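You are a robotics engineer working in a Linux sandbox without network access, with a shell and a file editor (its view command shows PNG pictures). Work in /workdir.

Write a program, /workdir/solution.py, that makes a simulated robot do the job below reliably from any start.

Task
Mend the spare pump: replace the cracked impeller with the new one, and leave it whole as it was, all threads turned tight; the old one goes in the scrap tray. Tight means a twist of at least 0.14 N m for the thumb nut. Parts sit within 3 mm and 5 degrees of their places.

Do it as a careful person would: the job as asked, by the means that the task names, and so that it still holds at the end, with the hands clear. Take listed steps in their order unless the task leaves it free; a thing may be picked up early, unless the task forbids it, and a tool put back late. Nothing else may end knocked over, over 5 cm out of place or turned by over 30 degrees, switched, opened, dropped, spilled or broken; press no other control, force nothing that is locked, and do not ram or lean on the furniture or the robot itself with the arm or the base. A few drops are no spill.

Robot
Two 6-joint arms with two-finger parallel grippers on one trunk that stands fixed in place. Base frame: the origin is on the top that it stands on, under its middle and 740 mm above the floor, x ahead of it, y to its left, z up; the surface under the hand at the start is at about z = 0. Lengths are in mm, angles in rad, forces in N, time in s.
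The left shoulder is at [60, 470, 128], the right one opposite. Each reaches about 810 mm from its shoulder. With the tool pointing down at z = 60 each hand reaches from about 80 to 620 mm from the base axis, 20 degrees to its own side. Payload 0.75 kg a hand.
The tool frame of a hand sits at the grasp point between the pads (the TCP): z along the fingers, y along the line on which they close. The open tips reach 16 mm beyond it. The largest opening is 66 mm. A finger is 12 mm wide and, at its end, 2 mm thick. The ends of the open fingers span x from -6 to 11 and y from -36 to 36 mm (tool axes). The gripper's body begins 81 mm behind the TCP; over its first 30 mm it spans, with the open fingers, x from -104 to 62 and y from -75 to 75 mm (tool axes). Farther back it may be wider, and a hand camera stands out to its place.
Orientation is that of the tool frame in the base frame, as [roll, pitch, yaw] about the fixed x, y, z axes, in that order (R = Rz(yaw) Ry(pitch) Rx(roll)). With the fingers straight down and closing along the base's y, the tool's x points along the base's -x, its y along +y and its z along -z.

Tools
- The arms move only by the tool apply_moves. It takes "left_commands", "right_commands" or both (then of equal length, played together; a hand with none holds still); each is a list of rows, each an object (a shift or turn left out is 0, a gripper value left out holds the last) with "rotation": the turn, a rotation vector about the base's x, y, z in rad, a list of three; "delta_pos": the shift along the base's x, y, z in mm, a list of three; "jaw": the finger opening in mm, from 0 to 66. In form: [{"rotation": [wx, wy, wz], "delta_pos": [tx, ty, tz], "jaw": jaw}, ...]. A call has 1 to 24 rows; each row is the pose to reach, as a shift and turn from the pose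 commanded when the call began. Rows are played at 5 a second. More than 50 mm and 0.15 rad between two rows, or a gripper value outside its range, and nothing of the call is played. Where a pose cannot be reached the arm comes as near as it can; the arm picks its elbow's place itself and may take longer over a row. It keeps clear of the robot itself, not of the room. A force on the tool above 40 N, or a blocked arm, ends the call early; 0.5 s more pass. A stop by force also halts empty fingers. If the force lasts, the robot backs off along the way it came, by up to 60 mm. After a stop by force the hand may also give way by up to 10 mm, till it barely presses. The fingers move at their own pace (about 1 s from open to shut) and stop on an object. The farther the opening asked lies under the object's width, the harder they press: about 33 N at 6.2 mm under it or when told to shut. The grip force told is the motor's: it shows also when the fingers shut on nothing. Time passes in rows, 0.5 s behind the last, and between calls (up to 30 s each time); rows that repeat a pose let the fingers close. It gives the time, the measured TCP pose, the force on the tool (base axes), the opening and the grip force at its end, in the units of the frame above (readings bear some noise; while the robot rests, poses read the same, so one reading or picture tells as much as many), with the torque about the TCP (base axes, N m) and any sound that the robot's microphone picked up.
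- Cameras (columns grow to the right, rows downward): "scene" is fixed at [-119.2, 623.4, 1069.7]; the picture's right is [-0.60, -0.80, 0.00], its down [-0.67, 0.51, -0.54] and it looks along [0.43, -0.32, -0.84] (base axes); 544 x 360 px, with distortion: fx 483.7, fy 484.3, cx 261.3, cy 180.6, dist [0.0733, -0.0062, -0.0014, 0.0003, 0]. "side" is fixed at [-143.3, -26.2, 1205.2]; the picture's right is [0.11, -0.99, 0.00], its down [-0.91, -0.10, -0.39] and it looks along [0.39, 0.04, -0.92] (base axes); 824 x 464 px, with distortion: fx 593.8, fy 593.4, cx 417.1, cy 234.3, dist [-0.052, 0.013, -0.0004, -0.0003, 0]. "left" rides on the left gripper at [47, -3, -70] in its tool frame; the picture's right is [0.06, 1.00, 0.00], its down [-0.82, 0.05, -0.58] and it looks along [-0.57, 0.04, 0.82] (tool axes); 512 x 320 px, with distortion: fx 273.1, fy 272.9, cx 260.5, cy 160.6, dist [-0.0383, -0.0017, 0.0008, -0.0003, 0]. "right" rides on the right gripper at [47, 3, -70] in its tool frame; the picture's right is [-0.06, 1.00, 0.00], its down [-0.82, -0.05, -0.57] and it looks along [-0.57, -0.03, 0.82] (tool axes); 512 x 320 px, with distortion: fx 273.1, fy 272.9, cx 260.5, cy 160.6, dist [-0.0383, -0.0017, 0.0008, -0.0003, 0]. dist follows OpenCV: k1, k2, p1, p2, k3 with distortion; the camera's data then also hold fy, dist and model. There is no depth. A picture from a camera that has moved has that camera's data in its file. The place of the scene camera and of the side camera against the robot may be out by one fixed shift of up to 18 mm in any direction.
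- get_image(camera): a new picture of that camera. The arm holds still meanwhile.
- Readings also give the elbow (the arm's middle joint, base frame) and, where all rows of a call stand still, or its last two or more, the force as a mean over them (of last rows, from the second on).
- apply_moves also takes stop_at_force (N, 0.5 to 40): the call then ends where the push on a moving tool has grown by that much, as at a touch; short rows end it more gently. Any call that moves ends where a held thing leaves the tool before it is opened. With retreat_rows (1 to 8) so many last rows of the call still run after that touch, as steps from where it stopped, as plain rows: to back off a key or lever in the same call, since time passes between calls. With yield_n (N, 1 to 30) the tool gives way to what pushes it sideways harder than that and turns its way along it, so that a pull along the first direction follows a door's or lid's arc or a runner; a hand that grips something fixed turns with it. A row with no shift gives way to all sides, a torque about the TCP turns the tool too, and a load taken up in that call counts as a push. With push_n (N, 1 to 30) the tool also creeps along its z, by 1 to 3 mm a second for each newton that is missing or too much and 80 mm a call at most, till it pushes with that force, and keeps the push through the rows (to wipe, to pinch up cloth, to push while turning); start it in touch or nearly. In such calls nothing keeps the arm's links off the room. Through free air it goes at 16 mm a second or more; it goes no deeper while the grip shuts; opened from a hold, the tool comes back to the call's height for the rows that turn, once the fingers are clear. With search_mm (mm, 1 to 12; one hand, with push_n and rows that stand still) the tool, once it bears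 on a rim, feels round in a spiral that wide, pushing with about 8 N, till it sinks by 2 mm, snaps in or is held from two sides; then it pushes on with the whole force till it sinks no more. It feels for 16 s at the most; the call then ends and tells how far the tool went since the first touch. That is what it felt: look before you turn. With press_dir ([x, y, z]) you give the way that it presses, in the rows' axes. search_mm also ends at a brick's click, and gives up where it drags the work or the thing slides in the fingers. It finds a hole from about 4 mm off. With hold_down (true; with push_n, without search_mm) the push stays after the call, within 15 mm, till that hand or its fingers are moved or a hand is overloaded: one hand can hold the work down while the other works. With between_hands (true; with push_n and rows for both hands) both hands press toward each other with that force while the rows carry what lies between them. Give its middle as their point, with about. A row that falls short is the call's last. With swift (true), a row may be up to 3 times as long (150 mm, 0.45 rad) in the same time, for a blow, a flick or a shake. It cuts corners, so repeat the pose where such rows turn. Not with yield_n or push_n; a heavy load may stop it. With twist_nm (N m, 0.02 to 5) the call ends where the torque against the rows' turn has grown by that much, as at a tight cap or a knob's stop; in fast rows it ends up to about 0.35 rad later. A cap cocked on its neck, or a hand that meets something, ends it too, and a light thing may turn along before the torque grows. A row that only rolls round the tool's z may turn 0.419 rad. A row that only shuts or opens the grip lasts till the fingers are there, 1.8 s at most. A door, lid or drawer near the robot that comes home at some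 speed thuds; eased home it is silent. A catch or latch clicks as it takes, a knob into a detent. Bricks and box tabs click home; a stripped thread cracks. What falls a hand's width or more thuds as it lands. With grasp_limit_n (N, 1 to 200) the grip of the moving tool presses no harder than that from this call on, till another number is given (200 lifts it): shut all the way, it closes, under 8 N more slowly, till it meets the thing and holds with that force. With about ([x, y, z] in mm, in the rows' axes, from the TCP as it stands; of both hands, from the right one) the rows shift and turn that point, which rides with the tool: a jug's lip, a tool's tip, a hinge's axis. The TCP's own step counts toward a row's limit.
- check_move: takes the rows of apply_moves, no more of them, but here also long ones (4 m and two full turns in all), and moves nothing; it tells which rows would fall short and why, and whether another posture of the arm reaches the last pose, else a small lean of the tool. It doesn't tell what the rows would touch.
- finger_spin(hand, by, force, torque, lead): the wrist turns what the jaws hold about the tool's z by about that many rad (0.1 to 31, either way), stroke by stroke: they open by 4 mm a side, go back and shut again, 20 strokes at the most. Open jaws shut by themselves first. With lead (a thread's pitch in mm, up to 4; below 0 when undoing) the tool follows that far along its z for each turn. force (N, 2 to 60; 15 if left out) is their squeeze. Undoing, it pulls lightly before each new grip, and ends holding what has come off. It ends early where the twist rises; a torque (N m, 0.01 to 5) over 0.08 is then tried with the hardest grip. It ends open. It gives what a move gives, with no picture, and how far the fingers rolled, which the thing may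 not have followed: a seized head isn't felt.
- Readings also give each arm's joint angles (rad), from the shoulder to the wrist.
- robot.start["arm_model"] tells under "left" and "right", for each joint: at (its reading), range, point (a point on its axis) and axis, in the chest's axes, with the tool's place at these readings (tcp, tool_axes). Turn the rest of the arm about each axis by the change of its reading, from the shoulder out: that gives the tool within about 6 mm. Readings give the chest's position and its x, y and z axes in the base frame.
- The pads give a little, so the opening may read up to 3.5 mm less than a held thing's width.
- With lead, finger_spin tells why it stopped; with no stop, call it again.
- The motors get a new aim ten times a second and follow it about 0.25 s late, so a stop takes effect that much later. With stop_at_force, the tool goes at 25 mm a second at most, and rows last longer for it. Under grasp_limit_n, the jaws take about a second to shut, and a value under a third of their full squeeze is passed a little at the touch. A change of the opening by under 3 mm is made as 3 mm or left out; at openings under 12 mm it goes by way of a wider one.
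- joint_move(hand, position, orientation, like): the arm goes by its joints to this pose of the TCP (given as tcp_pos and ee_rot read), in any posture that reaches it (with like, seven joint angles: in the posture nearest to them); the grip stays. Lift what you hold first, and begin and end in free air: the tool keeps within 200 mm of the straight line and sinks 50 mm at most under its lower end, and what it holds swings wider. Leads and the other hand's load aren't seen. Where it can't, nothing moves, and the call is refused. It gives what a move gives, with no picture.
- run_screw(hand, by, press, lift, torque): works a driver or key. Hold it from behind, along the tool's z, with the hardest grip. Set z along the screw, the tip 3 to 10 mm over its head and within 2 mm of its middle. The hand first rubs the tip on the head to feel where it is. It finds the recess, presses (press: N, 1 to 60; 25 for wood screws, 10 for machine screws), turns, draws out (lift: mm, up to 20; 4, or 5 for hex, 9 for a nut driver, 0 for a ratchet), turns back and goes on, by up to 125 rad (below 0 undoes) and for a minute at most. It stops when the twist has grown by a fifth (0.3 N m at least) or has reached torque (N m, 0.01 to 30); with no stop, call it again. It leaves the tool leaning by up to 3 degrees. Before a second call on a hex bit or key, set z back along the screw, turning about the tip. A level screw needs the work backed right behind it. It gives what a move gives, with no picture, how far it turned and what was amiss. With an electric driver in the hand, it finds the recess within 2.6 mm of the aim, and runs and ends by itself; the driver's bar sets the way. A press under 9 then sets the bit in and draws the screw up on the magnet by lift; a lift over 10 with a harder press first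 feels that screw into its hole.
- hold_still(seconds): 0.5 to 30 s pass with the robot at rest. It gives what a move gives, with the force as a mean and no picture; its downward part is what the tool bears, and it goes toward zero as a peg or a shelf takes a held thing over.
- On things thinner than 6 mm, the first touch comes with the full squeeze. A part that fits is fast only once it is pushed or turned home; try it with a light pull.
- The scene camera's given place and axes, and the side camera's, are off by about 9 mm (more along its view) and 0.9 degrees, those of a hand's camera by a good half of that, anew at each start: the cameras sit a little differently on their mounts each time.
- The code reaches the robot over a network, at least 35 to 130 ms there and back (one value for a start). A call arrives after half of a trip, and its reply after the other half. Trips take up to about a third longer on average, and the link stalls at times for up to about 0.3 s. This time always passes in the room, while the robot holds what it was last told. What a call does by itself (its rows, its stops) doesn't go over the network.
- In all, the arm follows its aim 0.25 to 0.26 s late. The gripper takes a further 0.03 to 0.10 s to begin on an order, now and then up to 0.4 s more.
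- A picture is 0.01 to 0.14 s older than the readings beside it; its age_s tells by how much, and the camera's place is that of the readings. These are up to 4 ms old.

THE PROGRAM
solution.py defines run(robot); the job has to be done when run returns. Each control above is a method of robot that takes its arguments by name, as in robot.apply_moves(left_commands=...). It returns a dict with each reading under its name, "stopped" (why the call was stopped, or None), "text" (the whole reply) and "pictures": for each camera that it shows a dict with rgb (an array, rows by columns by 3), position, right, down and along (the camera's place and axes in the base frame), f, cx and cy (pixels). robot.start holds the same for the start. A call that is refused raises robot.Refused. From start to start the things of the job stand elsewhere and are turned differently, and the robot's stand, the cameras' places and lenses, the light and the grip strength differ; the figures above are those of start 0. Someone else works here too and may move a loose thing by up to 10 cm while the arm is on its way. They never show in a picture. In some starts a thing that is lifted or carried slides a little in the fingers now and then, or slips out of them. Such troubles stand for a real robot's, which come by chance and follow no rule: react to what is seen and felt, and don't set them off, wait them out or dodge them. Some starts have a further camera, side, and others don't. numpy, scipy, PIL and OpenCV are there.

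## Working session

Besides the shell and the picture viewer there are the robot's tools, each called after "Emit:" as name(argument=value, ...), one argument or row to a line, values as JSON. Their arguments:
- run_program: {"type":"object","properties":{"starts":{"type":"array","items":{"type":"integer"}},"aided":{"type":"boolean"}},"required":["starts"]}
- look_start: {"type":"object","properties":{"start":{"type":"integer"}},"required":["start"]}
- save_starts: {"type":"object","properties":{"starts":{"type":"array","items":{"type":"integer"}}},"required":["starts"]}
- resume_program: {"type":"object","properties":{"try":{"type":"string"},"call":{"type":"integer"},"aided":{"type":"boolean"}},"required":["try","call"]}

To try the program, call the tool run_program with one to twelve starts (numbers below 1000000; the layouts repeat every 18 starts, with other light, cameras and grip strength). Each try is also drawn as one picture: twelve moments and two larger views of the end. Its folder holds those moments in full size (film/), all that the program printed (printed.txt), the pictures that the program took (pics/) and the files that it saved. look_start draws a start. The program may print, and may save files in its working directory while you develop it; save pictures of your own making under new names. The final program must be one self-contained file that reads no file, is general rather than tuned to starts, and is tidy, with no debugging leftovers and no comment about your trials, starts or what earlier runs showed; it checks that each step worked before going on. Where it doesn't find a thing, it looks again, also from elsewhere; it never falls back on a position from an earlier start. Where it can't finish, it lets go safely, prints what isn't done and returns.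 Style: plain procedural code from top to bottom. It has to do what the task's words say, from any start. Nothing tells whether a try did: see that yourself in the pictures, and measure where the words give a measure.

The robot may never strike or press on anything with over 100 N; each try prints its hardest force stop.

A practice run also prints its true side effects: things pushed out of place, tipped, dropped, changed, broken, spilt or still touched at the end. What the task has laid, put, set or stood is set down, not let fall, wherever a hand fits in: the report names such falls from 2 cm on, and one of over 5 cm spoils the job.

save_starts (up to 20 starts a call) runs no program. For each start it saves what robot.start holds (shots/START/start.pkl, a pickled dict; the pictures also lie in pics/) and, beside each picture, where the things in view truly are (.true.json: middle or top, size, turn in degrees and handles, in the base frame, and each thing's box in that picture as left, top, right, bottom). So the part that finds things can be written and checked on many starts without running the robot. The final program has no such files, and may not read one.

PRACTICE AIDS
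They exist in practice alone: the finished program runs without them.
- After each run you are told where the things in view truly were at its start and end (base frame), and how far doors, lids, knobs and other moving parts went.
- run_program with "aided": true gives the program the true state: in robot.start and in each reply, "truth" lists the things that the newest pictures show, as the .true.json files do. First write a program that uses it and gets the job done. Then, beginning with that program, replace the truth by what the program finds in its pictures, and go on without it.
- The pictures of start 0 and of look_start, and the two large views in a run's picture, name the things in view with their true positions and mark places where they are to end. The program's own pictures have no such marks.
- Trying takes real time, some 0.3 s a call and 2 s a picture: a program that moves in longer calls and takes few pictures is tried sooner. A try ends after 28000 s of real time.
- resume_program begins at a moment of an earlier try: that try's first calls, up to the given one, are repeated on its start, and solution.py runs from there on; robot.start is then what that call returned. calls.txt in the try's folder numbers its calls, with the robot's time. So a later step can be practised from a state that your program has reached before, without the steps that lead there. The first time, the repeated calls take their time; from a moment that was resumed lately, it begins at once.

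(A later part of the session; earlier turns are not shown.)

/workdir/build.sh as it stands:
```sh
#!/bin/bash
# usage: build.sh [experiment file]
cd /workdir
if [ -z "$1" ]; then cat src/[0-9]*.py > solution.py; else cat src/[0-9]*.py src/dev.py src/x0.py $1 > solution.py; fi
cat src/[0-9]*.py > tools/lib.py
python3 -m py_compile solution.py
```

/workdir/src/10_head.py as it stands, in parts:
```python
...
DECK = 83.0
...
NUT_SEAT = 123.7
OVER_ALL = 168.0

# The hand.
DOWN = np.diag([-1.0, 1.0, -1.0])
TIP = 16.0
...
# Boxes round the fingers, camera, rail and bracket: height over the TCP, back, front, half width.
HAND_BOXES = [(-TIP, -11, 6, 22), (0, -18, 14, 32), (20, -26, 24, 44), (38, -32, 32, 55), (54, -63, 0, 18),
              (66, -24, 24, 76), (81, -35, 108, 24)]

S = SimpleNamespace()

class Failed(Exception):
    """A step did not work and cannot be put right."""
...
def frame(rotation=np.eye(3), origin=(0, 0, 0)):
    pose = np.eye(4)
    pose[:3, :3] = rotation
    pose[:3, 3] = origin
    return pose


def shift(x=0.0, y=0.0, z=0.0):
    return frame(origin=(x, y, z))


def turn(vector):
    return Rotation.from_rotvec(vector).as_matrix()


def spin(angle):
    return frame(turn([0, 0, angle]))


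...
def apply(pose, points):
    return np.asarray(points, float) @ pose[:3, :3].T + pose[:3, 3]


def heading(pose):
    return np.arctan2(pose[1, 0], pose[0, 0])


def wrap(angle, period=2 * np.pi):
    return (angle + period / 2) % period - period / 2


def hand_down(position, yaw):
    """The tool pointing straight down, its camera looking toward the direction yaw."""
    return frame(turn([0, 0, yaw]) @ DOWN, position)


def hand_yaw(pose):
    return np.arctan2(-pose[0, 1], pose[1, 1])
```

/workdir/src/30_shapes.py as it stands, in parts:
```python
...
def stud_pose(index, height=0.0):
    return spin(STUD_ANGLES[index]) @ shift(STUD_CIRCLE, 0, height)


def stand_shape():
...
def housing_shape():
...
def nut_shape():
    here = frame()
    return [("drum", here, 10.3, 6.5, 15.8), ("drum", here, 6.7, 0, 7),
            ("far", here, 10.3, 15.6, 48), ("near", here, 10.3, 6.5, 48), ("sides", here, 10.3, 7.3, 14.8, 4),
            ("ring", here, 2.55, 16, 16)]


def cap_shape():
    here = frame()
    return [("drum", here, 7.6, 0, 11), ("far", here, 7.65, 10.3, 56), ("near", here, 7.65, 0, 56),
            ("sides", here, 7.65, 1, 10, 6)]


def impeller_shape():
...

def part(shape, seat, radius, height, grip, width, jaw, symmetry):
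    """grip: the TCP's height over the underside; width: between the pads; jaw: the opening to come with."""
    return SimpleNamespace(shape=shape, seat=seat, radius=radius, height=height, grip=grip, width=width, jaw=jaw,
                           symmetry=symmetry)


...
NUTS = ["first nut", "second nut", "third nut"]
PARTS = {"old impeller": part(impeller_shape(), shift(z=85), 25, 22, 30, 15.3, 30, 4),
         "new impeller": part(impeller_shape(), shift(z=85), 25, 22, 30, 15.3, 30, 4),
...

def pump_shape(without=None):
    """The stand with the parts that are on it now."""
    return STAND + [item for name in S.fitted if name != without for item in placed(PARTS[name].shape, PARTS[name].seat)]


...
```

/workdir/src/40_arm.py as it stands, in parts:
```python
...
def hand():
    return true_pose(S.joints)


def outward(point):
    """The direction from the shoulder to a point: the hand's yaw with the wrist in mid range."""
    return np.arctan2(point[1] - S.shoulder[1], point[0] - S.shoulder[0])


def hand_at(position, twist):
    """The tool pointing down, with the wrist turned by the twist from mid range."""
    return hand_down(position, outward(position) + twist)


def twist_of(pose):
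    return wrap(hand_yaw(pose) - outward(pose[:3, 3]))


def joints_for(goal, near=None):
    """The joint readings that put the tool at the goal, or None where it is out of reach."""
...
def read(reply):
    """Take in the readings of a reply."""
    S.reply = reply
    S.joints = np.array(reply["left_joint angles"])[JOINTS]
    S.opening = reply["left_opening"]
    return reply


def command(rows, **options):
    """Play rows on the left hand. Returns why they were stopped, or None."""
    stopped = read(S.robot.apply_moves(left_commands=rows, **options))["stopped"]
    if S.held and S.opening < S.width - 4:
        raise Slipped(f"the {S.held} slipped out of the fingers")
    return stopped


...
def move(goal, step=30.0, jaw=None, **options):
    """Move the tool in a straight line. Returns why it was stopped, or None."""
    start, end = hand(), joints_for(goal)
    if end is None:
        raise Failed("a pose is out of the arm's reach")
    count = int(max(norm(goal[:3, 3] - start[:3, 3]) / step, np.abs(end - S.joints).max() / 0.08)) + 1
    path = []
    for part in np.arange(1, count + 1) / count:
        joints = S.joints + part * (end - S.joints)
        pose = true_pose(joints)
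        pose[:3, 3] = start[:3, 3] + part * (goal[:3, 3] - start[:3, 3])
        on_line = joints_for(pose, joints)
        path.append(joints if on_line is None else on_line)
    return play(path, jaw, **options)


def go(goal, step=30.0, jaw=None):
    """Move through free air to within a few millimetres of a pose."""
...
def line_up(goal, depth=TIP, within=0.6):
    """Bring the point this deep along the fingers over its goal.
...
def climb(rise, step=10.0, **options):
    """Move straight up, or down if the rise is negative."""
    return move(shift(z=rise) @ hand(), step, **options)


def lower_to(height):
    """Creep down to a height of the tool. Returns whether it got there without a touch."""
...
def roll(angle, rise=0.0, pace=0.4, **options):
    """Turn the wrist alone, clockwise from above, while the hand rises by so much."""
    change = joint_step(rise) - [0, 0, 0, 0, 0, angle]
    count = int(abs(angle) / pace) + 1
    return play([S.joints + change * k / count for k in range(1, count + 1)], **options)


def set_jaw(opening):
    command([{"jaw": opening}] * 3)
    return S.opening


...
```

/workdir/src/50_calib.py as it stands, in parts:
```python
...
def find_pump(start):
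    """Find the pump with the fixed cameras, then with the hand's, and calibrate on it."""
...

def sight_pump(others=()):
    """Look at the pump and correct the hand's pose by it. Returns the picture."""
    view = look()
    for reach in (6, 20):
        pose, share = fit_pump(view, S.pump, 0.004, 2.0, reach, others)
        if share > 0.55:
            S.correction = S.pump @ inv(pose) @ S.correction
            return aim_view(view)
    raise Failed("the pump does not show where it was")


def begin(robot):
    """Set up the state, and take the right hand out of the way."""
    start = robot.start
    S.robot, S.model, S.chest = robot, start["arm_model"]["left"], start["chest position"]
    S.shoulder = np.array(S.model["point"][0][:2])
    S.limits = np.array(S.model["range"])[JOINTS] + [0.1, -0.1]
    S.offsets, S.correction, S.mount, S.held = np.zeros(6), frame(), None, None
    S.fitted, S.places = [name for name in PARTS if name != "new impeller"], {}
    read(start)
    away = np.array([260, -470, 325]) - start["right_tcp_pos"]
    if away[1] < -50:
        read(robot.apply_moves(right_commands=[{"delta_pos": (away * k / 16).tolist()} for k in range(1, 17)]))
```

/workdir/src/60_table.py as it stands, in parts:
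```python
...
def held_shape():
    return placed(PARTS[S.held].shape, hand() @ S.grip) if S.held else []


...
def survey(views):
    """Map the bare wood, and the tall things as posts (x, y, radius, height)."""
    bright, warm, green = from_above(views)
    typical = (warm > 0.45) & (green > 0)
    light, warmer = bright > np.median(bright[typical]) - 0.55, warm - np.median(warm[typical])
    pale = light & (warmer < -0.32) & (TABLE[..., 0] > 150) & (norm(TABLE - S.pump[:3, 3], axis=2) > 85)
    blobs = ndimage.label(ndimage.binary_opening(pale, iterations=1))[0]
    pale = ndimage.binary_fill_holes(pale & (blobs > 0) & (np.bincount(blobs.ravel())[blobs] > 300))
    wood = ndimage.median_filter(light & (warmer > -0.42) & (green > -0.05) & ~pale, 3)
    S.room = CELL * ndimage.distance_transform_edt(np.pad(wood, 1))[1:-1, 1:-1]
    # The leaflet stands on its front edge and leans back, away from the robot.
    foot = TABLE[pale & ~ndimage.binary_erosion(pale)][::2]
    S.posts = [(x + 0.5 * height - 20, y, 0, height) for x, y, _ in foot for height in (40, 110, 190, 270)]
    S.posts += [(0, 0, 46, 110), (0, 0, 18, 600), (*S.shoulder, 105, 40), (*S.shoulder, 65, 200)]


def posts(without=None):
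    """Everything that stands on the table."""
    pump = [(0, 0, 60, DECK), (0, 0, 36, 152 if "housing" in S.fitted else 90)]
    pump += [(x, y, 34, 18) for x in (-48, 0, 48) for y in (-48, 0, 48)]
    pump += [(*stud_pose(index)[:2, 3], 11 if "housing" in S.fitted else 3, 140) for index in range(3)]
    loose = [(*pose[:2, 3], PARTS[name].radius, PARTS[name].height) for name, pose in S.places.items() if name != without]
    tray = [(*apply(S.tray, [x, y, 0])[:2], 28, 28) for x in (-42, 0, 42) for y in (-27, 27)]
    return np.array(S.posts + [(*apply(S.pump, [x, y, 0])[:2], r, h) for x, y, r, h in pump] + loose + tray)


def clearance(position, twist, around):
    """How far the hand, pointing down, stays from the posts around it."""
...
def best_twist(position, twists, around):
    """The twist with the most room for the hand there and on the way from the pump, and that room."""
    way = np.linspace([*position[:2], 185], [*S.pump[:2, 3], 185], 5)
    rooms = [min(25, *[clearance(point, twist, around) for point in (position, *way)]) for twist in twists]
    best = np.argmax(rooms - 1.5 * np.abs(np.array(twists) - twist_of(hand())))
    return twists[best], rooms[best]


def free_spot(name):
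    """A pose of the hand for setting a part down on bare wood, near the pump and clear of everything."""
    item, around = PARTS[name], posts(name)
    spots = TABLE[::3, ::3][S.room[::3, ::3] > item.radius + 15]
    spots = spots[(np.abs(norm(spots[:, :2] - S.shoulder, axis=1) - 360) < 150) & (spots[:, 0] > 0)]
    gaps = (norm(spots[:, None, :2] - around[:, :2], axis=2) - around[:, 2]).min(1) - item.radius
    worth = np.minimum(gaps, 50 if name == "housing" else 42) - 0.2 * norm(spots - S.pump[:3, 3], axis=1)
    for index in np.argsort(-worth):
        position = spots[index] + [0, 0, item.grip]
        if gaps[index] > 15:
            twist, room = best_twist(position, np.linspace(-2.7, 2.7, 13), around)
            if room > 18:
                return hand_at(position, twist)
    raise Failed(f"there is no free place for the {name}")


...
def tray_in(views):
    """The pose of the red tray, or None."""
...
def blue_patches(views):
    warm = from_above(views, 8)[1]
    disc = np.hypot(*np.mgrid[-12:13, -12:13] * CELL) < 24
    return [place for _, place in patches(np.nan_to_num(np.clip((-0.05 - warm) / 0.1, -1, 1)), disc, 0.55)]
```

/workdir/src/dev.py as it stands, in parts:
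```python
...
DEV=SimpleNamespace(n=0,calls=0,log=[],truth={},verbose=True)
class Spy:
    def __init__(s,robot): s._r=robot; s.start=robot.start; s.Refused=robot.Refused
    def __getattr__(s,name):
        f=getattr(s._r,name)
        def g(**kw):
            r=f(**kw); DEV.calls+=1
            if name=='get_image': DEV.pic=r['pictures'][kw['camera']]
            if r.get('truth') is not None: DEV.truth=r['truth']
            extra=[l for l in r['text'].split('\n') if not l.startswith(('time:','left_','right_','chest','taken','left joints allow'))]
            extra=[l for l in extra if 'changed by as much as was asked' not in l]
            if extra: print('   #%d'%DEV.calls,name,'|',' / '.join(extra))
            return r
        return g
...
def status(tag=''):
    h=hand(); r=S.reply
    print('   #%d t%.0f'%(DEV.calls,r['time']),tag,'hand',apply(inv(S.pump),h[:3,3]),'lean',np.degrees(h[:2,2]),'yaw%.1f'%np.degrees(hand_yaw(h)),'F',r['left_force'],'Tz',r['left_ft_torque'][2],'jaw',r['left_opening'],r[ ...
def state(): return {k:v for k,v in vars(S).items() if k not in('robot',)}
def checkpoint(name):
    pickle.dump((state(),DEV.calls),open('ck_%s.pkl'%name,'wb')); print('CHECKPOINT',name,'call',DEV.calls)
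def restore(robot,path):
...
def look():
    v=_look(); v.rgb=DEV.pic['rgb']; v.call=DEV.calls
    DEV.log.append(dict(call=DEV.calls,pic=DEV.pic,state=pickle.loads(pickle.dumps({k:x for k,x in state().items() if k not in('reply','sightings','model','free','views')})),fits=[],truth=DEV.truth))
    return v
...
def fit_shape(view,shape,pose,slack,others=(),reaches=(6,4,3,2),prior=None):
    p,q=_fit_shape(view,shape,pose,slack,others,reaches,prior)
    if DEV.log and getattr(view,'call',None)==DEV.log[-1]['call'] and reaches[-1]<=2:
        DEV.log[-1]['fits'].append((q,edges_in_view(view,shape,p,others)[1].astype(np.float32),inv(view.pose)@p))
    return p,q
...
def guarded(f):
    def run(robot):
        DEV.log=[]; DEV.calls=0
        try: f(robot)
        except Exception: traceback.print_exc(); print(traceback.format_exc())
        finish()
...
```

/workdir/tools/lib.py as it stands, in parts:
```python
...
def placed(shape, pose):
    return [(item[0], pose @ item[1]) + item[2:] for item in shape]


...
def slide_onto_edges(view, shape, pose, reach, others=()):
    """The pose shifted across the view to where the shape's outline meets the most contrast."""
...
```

View /workdir/view/mos.png

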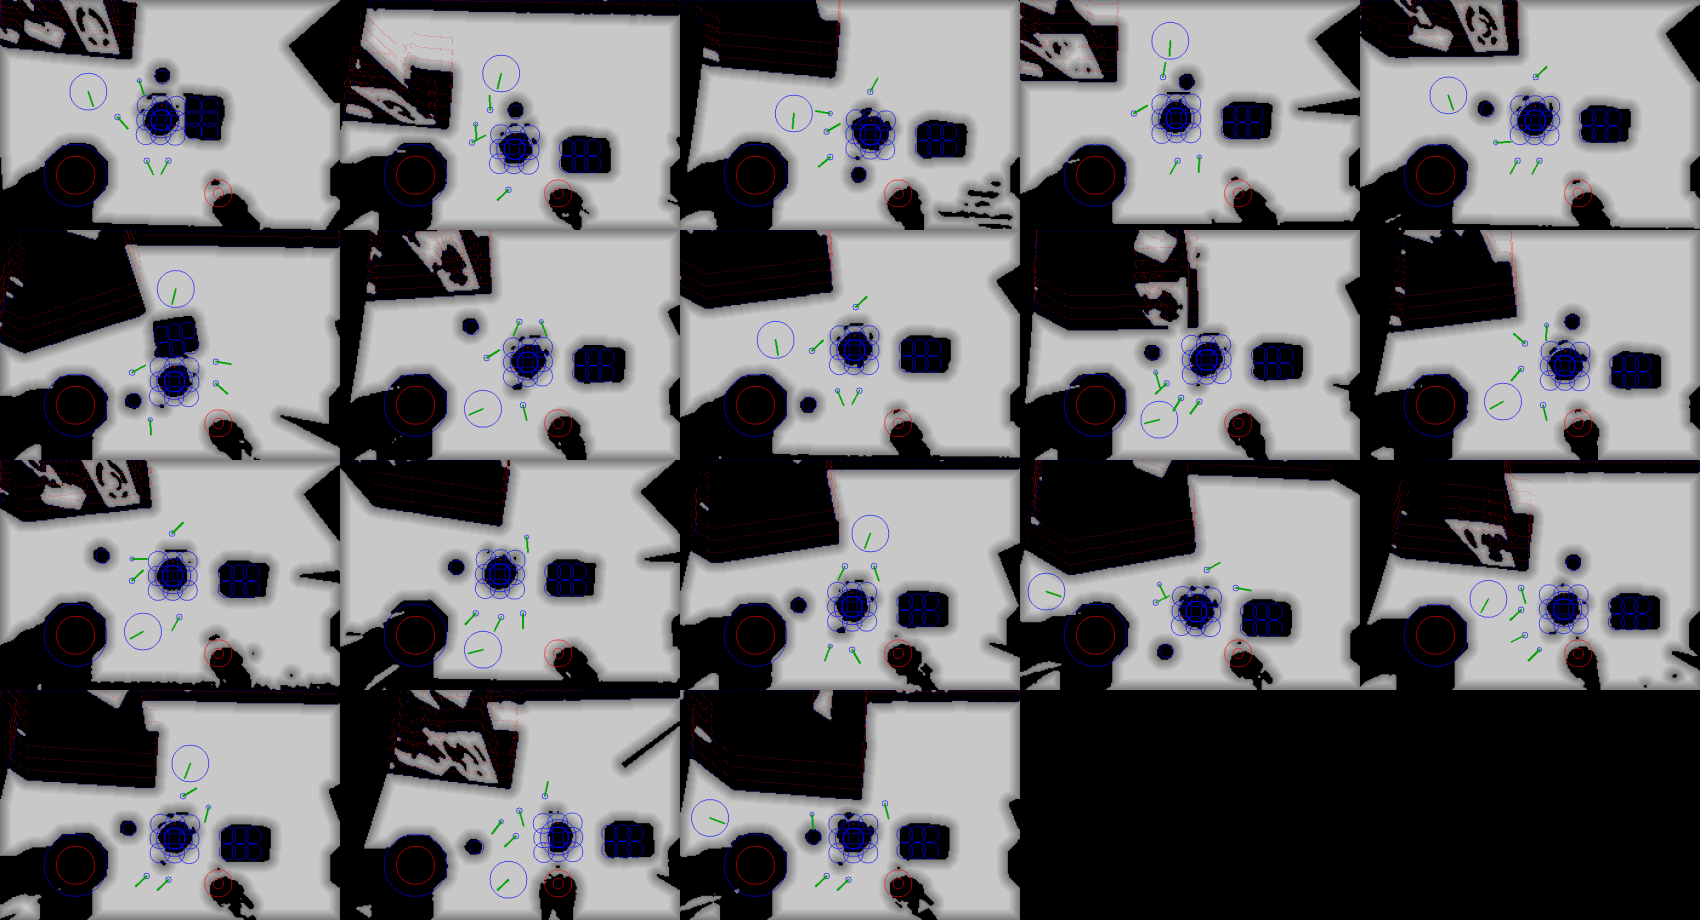

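```bash
cd /workdir; python3 - <<'EOF'
p='/workdir/src/60_table.py'; s=open(p).read()
s=s.replace("pale = ndimage.binary_fill_holes(pale & (blobs > 0) & (np.bincount(blobs.ravel())[blobs] > 300))","pale = np.maximum.accumulate((blobs > 0) & (np.bincount(blobs.ravel())[blobs] > 300))")
s=s.replace("pump = [(0, 0, 60, DECK)","pump = [(0, 0, 58, DECK)")
s=s.replace("& (spots[:, 0] > 0)]","& (spots[:, 0] > 0) & (spots[:, 1] < 480)]")
open(p,'w').write(s)
p='/workdir/src/10_head.py'; s=open(p).read()
a=s.index('HAND_BOXES'); b=s.index('S = Simple')
s=s[:a]+'''HAND_BOXES = [(-TIP, -11, 6, 24), (0, -16, 13, 33), (15, -21, 20, 40), (30, -26, 26, 47), (54, -63, 0, 18),
              (66, -24, 24, 76), (81, -35, 108, 24)]

'''+s[b:]
s=s.replace("OVER_ALL = 168.0\n","OVER_ALL = 168.0\nPITCH = 0.8\nTIGHT = 0.21\n")
open(p,'w').write(s)
p='/workdir/src/30_shapes.py'; s=open(p).read()
a=s.index('def part('); b=s.index('def pump_shape')
s=s[:a]+'''# For each part: its seat on the pump, its size and symmetry; the TCP's height over its underside in the grip, its
# width there and the opening to come with; how far over its seat it meets its stud or shaft, how far over it
# a light push leaves it, and the push that takes it home.
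IMPELLER = dict(shape=impeller_shape(), seat=shift(z=85), radius=25, height=22, symmetry=4,
                grip=30, width=15.3, jaw=30, entry=28.5, rest=17.5, push=30)
CAP = dict(shape=cap_shape(), seat=shift(z=107.6), radius=8, height=12, symmetry=60,
           grip=17.5, width=13.7, jaw=28, entry=5.9, rest=1.5, push=16)
HOUSING = dict(shape=housing_shape(), seat=shift(z=DECK), radius=62, height=68, symmetry=1,
               grip=63, width=22.7, jaw=38, entry=49.5, rest=1.5, push=0)
NUT = dict(shape=nut_shape(), radius=11, height=16, symmetry=60,
           grip=20.5, width=19.4, jaw=30, entry=8.8, rest=5.3, push=0)
NUTS = ["first nut", "second nut", "third nut"]
PARTS = {name: SimpleNamespace(**values) for name, values in [
    ("old impeller", IMPELLER), ("new impeller", IMPELLER), ("cap", CAP), ("housing", HOUSING),
    *[(name, dict(NUT, seat=stud_pose(index, NUT_SEAT))) for index, name in enumerate(NUTS)]]}
STAND = stand_shape()


'''+s[b:]
s=s.replace("placed(PARTS[name].shape, PARTS[name].seat)]","placed(PARTS[name].shape, S.seats[name])]")
open(p,'w').write(s)
p='/workdir/src/50_calib.py'; s=open(p).read()
s=s.replace('''name != "new impeller"], {}
''','''name != "new impeller"], {}
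    S.seats = {name: item.seat for name, item in PARTS.items()}
''')
s=s.replace("S.offsets, S.correction, S.mount, S.held = np.zeros(6), frame(), None, None","S.offsets, S.correction, S.at_pump, S.mount, S.held = np.zeros(6), frame(), frame(), None, None")
s=s.replace("            S.correction = S.pump @ inv(pose) @ S.correction\n","            S.correction = S.at_pump = S.pump @ inv(pose) @ S.correction\n")
s=s.replace("def sight_pump(others=()):","def sight_pump():").replace("0.004, 2.0, reach, others)","0.004, 2.0, reach, held_shape())")
open(p,'w').write(s)
EOF
cat > src/70_steps.py <<'EOF'


# ---------------------------------------------------------------- handling a part

def leaned(goal):
    """The pose with the fingers leaning outward by as little as brings it well into reach."""
    out = outward(goal[:3, 3])
    for angle in np.arange(0, 0.85, 0.04):
        pose = frame(turn([angle * np.sin(out), -angle * np.cos(out), 0]) @ goal[:3, :3], goal[:3, 3])
        joints = joints_for(pose)
        if joints is not None and joints[2] > 0.5:
            return pose
    raise Failed("a pose is out of the arm's reach")


def travel(goal, jaw=None):
    """Go up over everything, across and down to a pose. The wrist turns only where it has room."""
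    height = OVER_ALL + (PARTS[S.held].grip if S.held else TIP)
    start, now, twist = hand()[:3, 3], twist_of(hand()), twist_of(goal)

    def go_above(place, twist):
        go(leaned(hand_at([*place[:2], max(height, place[2])], twist)))

    if norm(goal[:2, 3] - start[:2]) > 15 or abs(twist - now) > 0.4:
        if start[2] < height - 8:
            go_above(start, now)
        if abs(twist - now) > 0.4:
            if min(clearance(hand()[:3, 3], between, np.array(S.posts)) for between in np.linspace(now, twist, 30)) < 15:
                go_above(S.pump[:3, 3], now)
            if roll(now - twist):
                raise Failed("the hand met something as it turned")
        if goal[2, 3] < height - 8:
            go_above(goal[:3, 3], twist)
    go(goal, jaw=jaw)


def over(name, pose, twist, gap=6.0):
    """The hand over a standing part, with a gap between the part's top and the fingertips."""
    return hand_at(pose[:3, 3] + [0, 0, PARTS[name].height + gap + TIP], twist)


def grasp(name):
    """Shut the fingers. Returns whether they hold something as wide as the part."""
    S.width = set_jaw(0)
    S.held = name if abs(S.width - PARTS[name].width) < 2.5 else None
    return S.held is not None


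def release(name):
    S.held = None
    set_jaw(PARTS[name].jaw)


def back_off(name):
    """Open the fingers and draw them up off a part."""
    release(name)
    climb(PARTS[name].height - PARTS[name].grip + TIP + 16)


def close_on(name, pose, twist):
    """Come down round a standing part and grip it. Returns whether that worked."""
    line_up(over(name, pose, twist))
    if lower_to(pose[2, 3] + PARTS[name].grip) and grasp(name):
        S.grip = inv(hand()) @ pose
        S.grip[1, 3] = 0
        return True
    back_off(name)
    return False


def fit_grip(view):
    """Measure how the held part sits between the pads."""
    pads = shift(z=10)
    shape = placed(PARTS[S.held].shape, inv(pads) @ S.grip)
    pose, share = fit_shape(view, shape, hand() @ pads, [0.01, 0.04, 0.08, 2.0, 0.4, 1.0], reaches=(10, 6, 4, 3, 2))
    if share > 0.5:
        S.grip = inv(hand()) @ pose @ inv(pads) @ S.grip


def height_over(level):
    """How far the held part's underside is above a level."""
    return (hand() @ S.grip)[2, 3] - level


def feel_down(level, force=8):
    """Lower the held part till it bears on something. Returns how far above the level it then is."""
    for _ in range(12):
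        before = height_over(level)
        stopped = climb(-np.clip(before + 10, 5, 19), 1.0, stop_at_force=force)
        if before - height_over(level) < 1.0 or (stopped and height_over(level) < 2.5):
            break
    return height_over(level)


# ---------------------------------------------------------------- parts on the table

def fit_standing(view, name, pose, reach):
    """Fit a part that stands on the table near a pose. Returns the pose and how well the picture shows it."""
    item = PARTS[name]
    others = placed(pump_shape(), S.pump)
    moved = slide_onto_edges(view, item.shape, pose, reach, others)
    eye = view.pose[:3, 3]
    moved[:3, 3] = eye + (moved[:3, 3] - eye) * (pose[2, 3] - eye[2]) / (moved[2, 3] - eye[2])
    return fit_shape(view, item.shape, moved, [0.005, 0.005, 0.3, 5, 5, 0.2], others)


def find_impeller(views, view):
    """The new impeller's pose from its blue in some pictures and its edges in one, or None."""
    for place in blue_patches(views):
        pose, share = max((fit_standing(view, "new impeller", shift(*place) @ spin(yaw), 12)
                           for yaw in np.arange(6) * np.pi / 12), key=lambda trial: trial[1])
        if share > 0.55:
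            return pose
    return None


def twists_for(name, pose):
    """The twists of the wrist with which a standing part may be gripped."""
    if PARTS[name].symmetry > 4:
        return list(np.linspace(-2.7, 2.7, 13))
    if name == "housing":
        twists = wrap(heading(pose) + S.housing_turn - outward(pose[:3, 3]) + np.linspace(-1.2, 1.2, 7))
    else:
        twists = wrap(heading(pose) - outward(pose[:3, 3]) + np.arange(4) * np.pi / 2)
    return [twist for twist in twists if abs(twist) < 2.75]


def fetch(name):
    """Pick a part up from the table."""
    S.correction = frame()
    for _ in range(5):
        pose = S.places[name]
        twist, _ = best_twist(apply(pose, [0, 0, PARTS[name].grip]), twists_for(name, pose), posts(name))
        travel(over(name, pose, twist, 70), PARTS[name].jaw)
        view = look()
        if name == "new impeller":
            pose = find_impeller([view], view)
            share = 0 if pose is None else 1
        else:
            pose, share = fit_standing(view, name, pose, 20)
        if share < 0.55:
            raise Failed(f"the {name} is not where it was")
        S.places[name] = pose
        twist, _ = best_twist(apply(pose, [0, 0, PARTS[name].grip]), twists_for(name, pose), posts(name))
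        travel(over(name, pose, twist, 12))
        pose, share = fit_standing(look(), name, pose, 10)
        if share > 0.55 and close_on(name, pose, twist):
            climb(25)
            del S.places[name]
            return
    raise Failed(f"the {name} could not be picked up")


def park():
    """Set the held part down on a free place."""
    name = S.held
    S.correction = frame()
    for _ in range(4):
        spot = free_spot(name)
        upright = spot @ S.grip
        goal = shift(*spot[:2, 3], 9) @ spin(heading(upright)) @ inv(S.grip)
        travel(shift(z=25) @ goal)
        go(goal, 10)
        if feel_down(0) < 5:
            break
        S.posts.append((*spot[:2, 3], 20, 20))
    else:
        raise Failed(f"the {name} could not be set down")
    pose = hand() @ S.grip
    S.places[name] = shift(*pose[:3, 3]) @ spin(heading(pose))
    back_off(name)
    pose, share = fit_standing(look(), name, S.places[name], 12)
    if share > 0.55:
        S.places[name] = pose


def scrap():
    """Set the held impeller down in the tray."""
    S.correction = frame()
    toward = apply(inv(S.tray), [*S.shoulder, 0])
    place = apply(S.tray, [*np.clip(toward[:2] / 20, [-22, -8], [22, 8]), 4 + PARTS["old impeller"].grip])
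    twist, _ = best_twist(place, np.linspace(-2.7, 2.7, 13), posts())
    goal = leaned(hand_at(place, twist))
    travel(leaned(shift(z=45) @ goal))
    go(leaned(shift(z=18) @ goal), 10)
    if feel_down(4) > 14:
        raise Failed("the old impeller could not be set down in the tray")
    release("old impeller")
    go(leaned(shift(z=60) @ goal), 10)


# ---------------------------------------------------------------- parts on the pump

def seat_of(name):
    return S.pump @ S.seats[name]


def sweep(name):
    """The widest range of twists through which the hand can turn a nut."""
    twists = np.linspace(-2.8, 2.8, 57)
    position = apply(seat_of(name), [0, 0, PARTS[name].grip])
    runs = ndimage.label([clearance(position, twist, np.array(S.posts)) > 12 for twist in twists])[0]
    if not runs.any():
        raise Failed(f"there is no room to turn the {name}")
    free = twists[runs == 1 + np.bincount(runs)[1:].argmax()]
    return free[0], free[-1]


def fit_seated(view, name):
    """Measure a part on the pump. Returns its pose against its seat and how well the picture shows it."""
    item, others = PARTS[name], placed(pump_shape(name), S.pump)
    pose, share = max((fit_shape(view, item.shape, seat_of(name) @ shift(z=rise), [0.005, 0.005, 0.1, 0.2, 0.2, 4], others)
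                       for rise in (0, 3, 6)), key=lambda trial: trial[1])
    return inv(seat_of(name)) @ pose, share


def grip_on_pump(name, twist, rise=0.0):
    """Grip a part that sits on the pump, so far over its seat."""
    S.correction = S.at_pump
    for _ in range(3):
        pose = shift(z=rise) @ seat_of(name)
        travel(over(name, pose, twist, 10), PARTS[name].jaw)
        sight_pump()
        if close_on(name, pose, twist):
            return
    raise Failed(f"the {name} could not be gripped")


def comes_off(rise, force):
    """Pull the held part straight up. Returns whether it followed; if not, the pull is taken off again."""
    start = hand()[2, 3]
    stopped = climb(rise, 1.5, stop_at_force=force)
    if hand()[2, 3] - start > 0.35 * rise:
        return True
    if not stopped:
        climb(-rise)
    return False


def regrip(name, twist, height):
    """Let go of a nut, turn the wrist back and grip it anew at this height."""
    release(name)
    roll(twist_of(hand()) - twist, np.clip(height + PARTS[name].grip - hand()[2, 3], -3, 3))
    if not grasp(name):
        raise Failed(f"the {name} is not between the fingers")


def unscrew(name):
    """Turn a nut off its stud."""
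    low, high = sweep(name)
    grip_on_pump(name, low)
    turns, rest = 0.0, PARTS[name].rest
    while turns < 14:
        roll(low - high, PITCH * (high - low) / (2 * np.pi))
        turns += (high - low) / (2 * np.pi)
        if turns * PITCH > rest - 0.8 and comes_off(16, 15):
            S.fitted.remove(name)
            S.grip = inv(hand_down([0, 0, PARTS[name].grip], 0))
            climb(25)
            return fit_grip(look())
        regrip(name, low, NUT_SEAT + min(turns * PITCH, rest))
    raise Failed(f"the {name} does not come off")


def pull_off(name):
    """Lift the housing off its studs, or pull the cap or the impeller off the shaft."""
    item, twist = PARTS[name], 0.9
    if name == "old impeller":
        S.correction = S.at_pump
        travel(over(name, seat_of(name), twist_of(hand()), 20))
        view = sight_pump()
        pose, _ = max((fit_shape(view, item.shape, seat_of(name) @ spin(yaw), [0.005, 0.005, 0.3, 0.5, 0.5, 0.5])
                       for yaw in np.arange(6) * np.pi / 12), key=lambda trial: trial[1])
        S.seats[name] = S.seats["new impeller"] = item.seat @ spin(heading(inv(S.pump) @ pose))
        twist, _ = best_twist(apply(pose, [0, 0, item.grip]), twists_for(name, pose), np.array(S.posts))
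    grip_on_pump(name, twist)
    if name == "housing":
        S.housing_turn = hand_yaw(hand()) - heading(S.pump)
    for _ in range(8):
        before = height_over(seat_of(name)[2, 3])
        if before > item.entry + 6:
            S.fitted.remove(name)
            return fit_grip(look())
        climb(max(item.entry + 12 - before, 15), 3, stop_at_force=38 if item.push else 20)
    raise Failed(f"the {name} does not come off")


def insert(name, twist):
    """Bring the held part onto its stud or shaft, as far as a light push takes it."""
    item, level = PARTS[name], seat_of(name)[2, 3]
    S.correction = S.at_pump
    target = min((seat_of(name) @ spin(2 * np.pi * k / item.symmetry) for k in range(item.symmetry)),
                 key=lambda pose: abs(twist_of(pose @ inv(S.grip)) - twist))
    for _ in range(4):
        travel(shift(z=item.entry + 14) @ target @ inv(S.grip))
        for _ in range(2):
            fit_grip(look() if name == "housing" else sight_pump())
            line_up(shift(z=item.entry + 7) @ target @ inv(S.grip), item.grip, 0.4)
        gap = feel_down(level, 6)
        if gap > item.rest + 1.8:
            command([{}] * 4, push_n=min(max(item.push, 10), 15), search_mm=4)
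            gap = feel_down(level, 10)
        if gap < item.rest + 1.8:
            return
    raise Failed(f"the {name} does not go on")


def put_on(name):
    """Put the impeller, the cap or the housing on the pump and see that it is home."""
    item = PARTS[name]
    fetch(name)
    insert(name, 0.9)
    if item.push:
        command([{}] * 12, push_n=item.push)
        command([{}] * 4, push_n=2)
    S.fitted.append(name)
    back_off(name)
    off, share = fit_seated(sight_pump(), name)
    if share < 0.5 or off[2, 3] > 2:
        raise Failed(f"the {name} is not seated")


def twist_felt():
    return S.reply["left_ft_torque"][2]


def screw_on(name):
    """Put a nut on its stud, run it down and turn it tight."""
    low, high = sweep(name)
    fetch(name)
    for _ in range(4):
        insert(name, high - 0.06)
        roll(twist_of(hand()) - low, -2.0, twist_nm=0.15)
        if not comes_off(12, 10):
            break
    else:
        raise Failed(f"the {name} does not take the thread")
    S.fitted.append(name)
    turns, rest, idle = (high - low) / (2 * np.pi), PARTS[name].rest, []
    back_off(name)
    S.seats[name] = PARTS[name].seat @ shift(z=rest - turns * PITCH)
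    grip_on_pump(name, high)
    S.seats[name] = PARTS[name].seat
    felt = 0
    for _ in range(150):
        left, room = rest - turns * PITCH, twist_of(hand()) - low
        extra = twist_felt() - (np.median(idle) if idle else 0)
        felt = felt + 1 if extra > TIGHT else 0
        if felt == 2:
            break
        if room < 0.1:
            regrip(name, high, NUT_SEAT + max(left, 0))
            continue
        before = twist_of(hand())
        if felt:
            roll(0.01)
        elif extra > 0.06 and len(idle) > 1:
            roll(0.05)
        else:
            angle = room if left > 1.8 else min(room, 2.8)
            if not roll(angle, -PITCH * angle / (2 * np.pi), 0.4 if left > 1.8 else 0.15, twist_nm=0.1) and left > 1.0:
                idle.append(twist_felt())
        turns += (before - twist_of(hand())) / (2 * np.pi)
    else:
        raise Failed(f"the {name} does not turn tight")
    back_off(name)
    off, share = fit_seated(sight_pump(), name)
    if share < 0.5 or off[2, 3] > 2:
        raise Failed(f"the {name} is not seated")


def mend():
    views = find_pump(S.robot.start)
    survey(views)
    S.tray = tray_in(views)
    S.places["new impeller"] = shift(*blue_patches(views)[0])
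    S.places["housing"] = shift(*free_spot("housing")[:2, 3])
    for name in NUTS:
        unscrew(name)
        park()
    for name in ("housing", "cap"):
        pull_off(name)
        park()
    pull_off("old impeller")
    scrap()
    for name in ("new impeller", "cap", "housing"):
        put_on(name)
    for name in NUTS:
        screw_on(name)
    travel(hand_at(S.pump[:3, 3] + [0, 0, 250], 0))
EOF
cat > src/x0.py <<'EOF'
def _trace(name,show=lambda r:'',ck=False):
    f=globals()[name]
    def g(*a,**k):
        if ck:
            checkpoint('%d'%DEV.calls); print('==',name,*[x for x in a if isinstance(x,str)],S.held or '')
        r=f(*a,**k)
        if not ck: status('%s%s %s'%(name,tuple(np.round(x,2).item() for x in a if isinstance(x,(int,float))),show(r)))
        return r
    globals()[name]=g
for _n in ('unscrew','park','pull_off','scrap','put_on','screw_on'): _trace(_n,ck=True)
for _n in ('line_up','roll'): _trace(_n,lambda r:r or '')
for _n in ('lower_to','grasp','feel_down','comes_off'): _trace(_n,lambda r:np.round(r,1))
def _quiet(name,show):
    f=globals()[name]
    def g(*a,**k):
        r=f(*a,**k); print('   #%d'%DEV.calls,name,*show(r,*a)); return r
    globals()[name]=g
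_quiet('fit_grip',lambda r,v:('share %.2f'%DEV.log[-1]['fits'][-1][0] if DEV.log[-1]['fits'] else 'none',S.grip[:3,3],'tilt',np.degrees(S.grip[:2,2]),'yaw %.1f'%np.degrees(heading(inv(S.grip)))))
_quiet('fit_standing',lambda r,v,n,p,*a:(n,'share %.2f'%r[1],r[0][:3,3],'moved',r[0][:3,3]-p[:3,3],'yaw %.1f'%np.degrees(heading(r[0]))))
_quiet('fit_seated',lambda r,v,n:(n,'share %.2f'%r[1],r[0][:3,3],'yaw %.1f'%np.degrees(heading(r[0]))))
EOF
cat > src/x1.py <<'EOF'
@guarded
def run(robot):
    begin(Spy(robot))
    mend()
EOF
sed -i "s/print('CHECKPOINT',name,'call',DEV.calls)/print('CK',name,end=' ')/; s/traceback.print_exc(); //" src/dev.py
sed -i "s/if k not in('reply','sightings','model','free','views')/if k not in('reply','sightings','model','room','views','posts')/" src/dev.py
./build.sh src/x1.py
```

```text
(no output)
```

Emit:
run_program(
  starts=[0],
)

```text
start 0: the program ran to its end; ended at 52 s after 28 calls; force stops 0; side effects: none; picture: runs/027_start0/film.png
truly, at the start (base frame, mm): new impeller middle [397.0, 198.0, 11.0], turned -115.0 degrees; pump housing middle [245.0, 200.0, 117.0], turned -90.0 degrees; thumb nut middle [298.0, 200.0, 132.0], turned -90.0 degrees; thumb nut middle [230.0, 244.0, 132.0], turned -90.0 degrees; thumb nut middle [230.0, 156.0, 132.0], turned -90.0 degrees; scrap top [259.0, 66.0, 4.0], turned 178.0 degrees; leaflet middle [554.0, 503.0, 133.0], turned -94.0 degrees; scrap tray middle [259.0, 66.0, 14.0], turned 178.0 degrees
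truly, at the end (base frame, mm): new impeller middle [397.0, 198.0, 11.0], turned -115.0 degrees; pump housing middle [245.0, 200.0, 117.0], turned -90.0 degrees; thumb nut middle [298.0, 200.0, 132.0], turned -90.0 degrees; thumb nut middle [230.0, 244.0, 132.0], turned -90.0 degrees; thumb nut middle [230.0, 156.0, 132.0], turned -90.0 degrees; scrap top [259.0, 66.0, 4.0], turned 178.0 degrees; scrap tray middle [259.0, 66.0, 14.0], turned 178.0 degrees; leaflet middle [554.0, 503.0, 133.0], turned -94.0 degrees
 1.44 -2.86  1.16] [-2.42 -0.89  2.47]
   #8 pump fit 0.90 [-0.54 -0.26 -0.15] [-1.65 -2.94 -0.34]
   #10 pump fit 0.91 [-0.23 -0.42  0.03] [ 1.55  0.29 -0.35]
   #13 pump fit 0.94 [ 0.56 -0.12  0.01] [-0.3   1.1   0.49]
   #15 pump fit 0.95 [ 0.48 -0.6   0.2 ] [ 1.25  1.69 -0.47]
   #17 pump fit 0.92 [-0.16 -0.46  0.12] [ 1.35 -0.33  0.13]
CK 17 == unscrew first nut 
   #20 pump fit 0.88 [-0.08 -0.21 -0.02] [ 1.11 -0.58 -0.11]
   #25 t48 line_up()  hand [ 48.07   0.32 160.02] lean [-0.09  0.34] yaw148.9 F [0.8, -0.5, 1.4] Tz 0.05 jaw 29.9 0.1
Traceback (most recent call last):
  File "solution.py", line 1308, in run
    try: f(robot)
         ~^^^^^^^
  File "solution.py", line 1335, in run
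    mend()
    ~~~~^^
  File "solution.py", line 1245, in mend
    unscrew(name)
    ~~~~~~~^^^^^^
  File "solution.py", line 1317, in g
    r=f(*a,**k)
  File "solution.py", line 1117, in unscrew
    grip_on_pump(name, low)
    ~~~~~~~~~~~~^^^^^^^^^^^
  File "solution.py", line 1090, in grip_on_pump
    if close_on(name, pose, twist):
       ~~~~~~~~^^^^^^^^^^^^^^^^^^^
  File "solution.py", line 929, in close_on
    if lower_to(pose[2, 3] + PARTS[name].grip) and grasp(name):
       ~~~~~~~~^^^^^^^^^^^^^^^^^^^^^^^^^^^^^^^
  File "solution.py", line 1318, in g
    if not ck: status('%s%s %s'%(name,tuple(np.round(x,2).item() for x in a if isinstance(x,(int,float))),show(r)))
                                                                                                          ~~~~^^^
  File "solution.py", line 1323, in <lambda>
    for _n in ('lower_to','grasp','feel_down','comes_off'): _trace(_n,lambda r:np.round(r,1))
                                                                               ~~~~~~~~^^^^^
numpy._core._exceptions._UFuncOutputCastingError: Cannot cast ufunc 'multiply' output from dtype('float64') to dtype('bool') with casting rule 'same_kind'
```

```bash
cd /workdir; sed -i "s/lambda r:np.round(r,1)/lambda r:np.round(float(r),1)/" src/x0.py
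python3 - <<'EOF'
p='/workdir/src/dev.py'; s=open(p).read()
s=s.replace("class Spy:","_say=print\ndef print(*a,**k):\n    with open('trace.txt','a') as f: _say(*a,**k,file=f)\nclass Spy:")
s=s.replace("        except Exception: print(traceback.format_exc())","        except Exception as e: print(traceback.format_exc()); _say('EXC at',DEV.calls,repr(e))")
open(p,'w').write(s)
EOF
grep -n "EXC" src/dev.py; ./build.sh src/x1.py
```

```text
56:        except Exception as e: print(traceback.format_exc()); _say('EXC at',DEV.calls,repr(e))
```

Emit:
run_program(
  starts=[0],
)

```text
start 0: the program ran to its end; ended at 120 s after 58 calls; force stops 0; side effects: none; picture: runs/028_start0/film.png
truly, at the start (base frame, mm): new impeller middle [397.0, 198.0, 11.0], turned -115.0 degrees; pump housing middle [245.0, 200.0, 117.0], turned -90.0 degrees; thumb nut middle [298.0, 200.0, 132.0], turned -90.0 degrees; thumb nut middle [230.0, 244.0, 132.0], turned -90.0 degrees; thumb nut middle [230.0, 156.0, 132.0], turned -90.0 degrees; scrap top [259.0, 66.0, 4.0], turned 178.0 degrees; leaflet middle [554.0, 503.0, 133.0], turned -94.0 degrees; scrap tray middle [259.0, 66.0, 14.0], turned 178.0 degrees
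truly, at the end (base frame, mm): new impeller middle [397.0, 198.0, 11.0], turned -115.0 degrees; pump housing middle [245.0, 200.0, 117.0], turned -90.0 degrees; thumb nut middle [245.0, 343.0, 8.0], turned -14.0 degrees; thumb nut middle [230.0, 244.0, 132.0], turned -90.0 degrees; thumb nut middle [230.0, 156.0, 132.0], turned -90.0 degrees; scrap top [259.0, 66.0, 4.0], turned 178.0 degrees; scrap tray middle [259.0, 66.0, 14.0], turned 178.0 degrees; leaflet middle [554.0, 503.0, 133.0], turned -94.0 degrees
EXC at 58 Slipped('the first nut slipped out of the fingers')
```

```bash
cd /workdir; cut -c1-190 runs/028_start0/trace.txt | head -120
```

```text
   #6 pump fit 0.92 [ 3.82 -5.3   2.26] [-10.29  -0.49  13.1 ]
   #6 pump fit 0.92 [ 0.96 -1.46  0.15] [-0.05 -0.18 -8.38]
   #6 pump fit 0.58 [ 1.84 -1.7   2.19] [-1.11 -1.15 -1.66]
   #6 pump fit 0.47 [ 1.19 -1.18  0.55] [-1.49 -0.36  1.85]
   #8 pump fit 0.89 [-0.5  -0.14 -0.02] [-1.91 -2.3  -0.4 ]
   #10 pump fit 0.90 [-0.26 -0.4   0.03] [ 1.   -0.28 -0.26]
   #13 pump fit 0.94 [ 0.67 -0.14 -0.06] [ 0.15  1.09 -0.16]
   #15 pump fit 0.93 [ 0.54 -0.62  0.24] [ 1.71  2.17 -0.65]
   #17 pump fit 0.91 [-0.04 -0.51  0.09] [1.69 0.06 0.28]
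CK 17 == unscrew first nut 
   #20 pump fit 0.89 [-0.17 -0.22  0.11] [ 1.34 -0.57  0.84]
   #23 t44 line_up()  hand [ 47.6    0.28 160.58] lean [-0.12  0.29] yaw148.7 F [1.9, -2.0, 1.0] Tz 0.03 jaw 29.9 0.0
   #26 t47 lower_to(144.2,) 1.0 hand [ 48.63   0.7  143.93] lean [ 0.34 -0.45] yaw149.0 F [-1.1, -0.2, 2.1] Tz 0.01 jaw 29.9 0.2
   #27 t48 grasp() 1.0 hand [ 48.34  -0.08 143.94] lean [ 0.41 -0.54] yaw148.8 F [-0.8, -0.8, 5.5] Tz 0.01 jaw 19.8 32.4
   #28 t52 roll(-5.6, 0.71)  hand [ 47.49  -0.77 144.19] lean [ 1.04 -0.33] yaw108.7 F [-2.4, 2.0, 3.2] Tz -0.02 jaw 19.8 33.3
   #30 t57 roll(5.59, 2.56)  hand [ 46.69   1.86 141.18] lean [0.14 0.13] yaw149.5 F [-1.7, 2.0, -1.2] Tz -0.04 jaw 29.7 0.0
   #31 t58 grasp() 1.0 hand [ 45.87   1.15 141.18] lean [0.14 0.13] yaw149.2 F [-1.0, 2.0, 0.3] Tz -0.02 jaw 19.4 33.2
   #32 t62 roll(-5.6, 0.71)  hand [ 46.86   1.45 142.54] lean [-0.34  0.33] yaw109.4 F [0.3, -2.4, 2.7] Tz 0.0 jaw 19.4 32.8
   #34 t67 roll(5.6, 3.0)  hand [ 47.85   1.65 145.29] lean [-0.07  0.4 ] yaw149.4 F [1.1, -2.0, -0.4] Tz 0.0 jaw 30.4 0.1
   #35 t68 grasp() 1.0 hand [ 46.75   0.64 144.71] lean [-0.21  0.22] yaw149.1 F [1.7, -3.8, 0.4] Tz -0.01 jaw 19.8 32.9
   #36 t72 roll(-5.6, 0.71)  hand [ 47.16   0.74 145.14] lean [-0.55  0.16] yaw109.6 F [1.6, -2.6, 1.7] Tz 0.0 jaw 19.8 32.6
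   #38 t77 roll(5.61, 1.21)  hand [ 48.69   1.06 146.59] lean [0.14 0.57] yaw149.0 F [2.1, -2.2, -0.2] Tz 0.04 jaw 29.7 0.1
   #39 t78 grasp() 1.0 hand [ 47.68   0.19 146.58] lean [-0.07  0.4 ] yaw148.6 F [2.5, -1.9, 0.5] Tz -0.03 jaw 19.8 32.8
   #40 t81 roll(-5.6, 0.71)  hand [ 47.96  -0.39 147.88] lean [-0.42  0.26] yaw108.7 F [1.6, -2.4, -0.9] Tz -0.03 jaw 19.8 32.8
   #42 t86 roll(5.59, -0.25)  hand [ 49.46   0.71 147.88] lean [0.02 0.55] yaw149.5 F [3.6, -2.9, 2.2] Tz 0.02 jaw 29.7 0.0
   #43 t88 grasp() 1.0 hand [ 48.09  -0.5  147.88] lean [0.02 0.55] yaw149.0 F [1.6, -2.9, -0.3] Tz 0.02 jaw 19.4 32.9
   #44 t91 roll(-5.6, 0.71)  hand [ 47.86  -1.06 148.9 ] lean [-0.15  0.19] yaw109.2 F [2.6, -3.5, 0.0] Tz 0.0 jaw 19.4 32.0
   #46 t96 roll(5.61, -1.14)  hand [ 48.56   1.44 147.46] lean [-0.09  0.6 ] yaw149.1 F [2.1, -2.3, 0.0] Tz 0.04 jaw 30.4 0.2
   #47 t97 grasp() 1.0 hand [ 47.69   0.15 147.45] lean [-0.19  0.38] yaw148.4 F [2.5, -3.0, 0.5] Tz 0.05 jaw 19.8 33.5
   #48 t101 roll(-5.6, 0.71)  hand [ 47.42  -0.29 148.76] lean [-0.23  0.2 ] yaw109.1 F [2.8, -3.9, 2.6] Tz 0.01 jaw 19.8 32.8
   #50 t106 roll(5.6, -0.28)  hand [ 48.61   0.8  148.76] lean [-0.04  0.36] yaw149.1 F [0.8, -0.6, 0.7] Tz -0.02 jaw 29.7 0.1
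   #51 t107 grasp() 1.0 hand [ 47.68   0.19 148.18] lean [-0.04  0.36] yaw148.8 F [2.2, -3.7, 1.8] Tz 0.06 jaw 19.6 32.9
   #52 t110 roll(-5.6, 0.71)  hand [ 47.07   0.44 148.55] lean [-0.17  0.39] yaw109.0 F [0.9, -0.4, -0.8] Tz -0.02 jaw 19.6 33.3
   #53 t113 comes_off(16, 15) 1.0 hand [ 46.22   2.   158.8 ] lean [-0.71  1.06] yaw109.3 F [1.8, -0.2, -3.2] Tz 0.01 jaw 19.6 33.3
   #55 fit_grip share 0.82 [ 0.55  0.02 20.96] tilt [-1.25 -0.04] yaw -180.0
CK 55 == park first nut
   #58 apply_moves | stopped in row 7 (left hand): the held thing left the tool; the commanded pose is now the measured one
Traceback (most recent call last):
  File "solution.py", line 1311, in run
    try: f(robot)
         ~^^^^^^^
  File "solution.py", line 1338, in run
    mend()
    ~~~~^^
  File "solution.py", line 1246, in mend
    park()
    ~~~~^^
  File "solution.py", line 1320, in g
    r=f(*a,**k)
  File "solution.py", line 1028, in park
    travel(shift(z=25) @ goal)
    ~~~~~~^^^^^^^^^^^^^^^^^^^^
  File "solution.py", line 900, in travel
    go(goal, jaw=jaw)
    ~~^^^^^^^^^^^^^^^
  File "solution.py", line 474, in go
    if move(goal, step, jaw):
       ~~~~^^^^^^^^^^^^^^^^^
  File "solution.py", line 468, in move
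    return play(path, jaw, **options)
  File "solution.py", line 448, in play
    stopped = command(rows, **options)
  File "solution.py", line 435, in command
    raise Slipped(f"the {S.held} slipped out of the fingers")
<run_path>.Slipped: the first nut slipped out of the fingers
```

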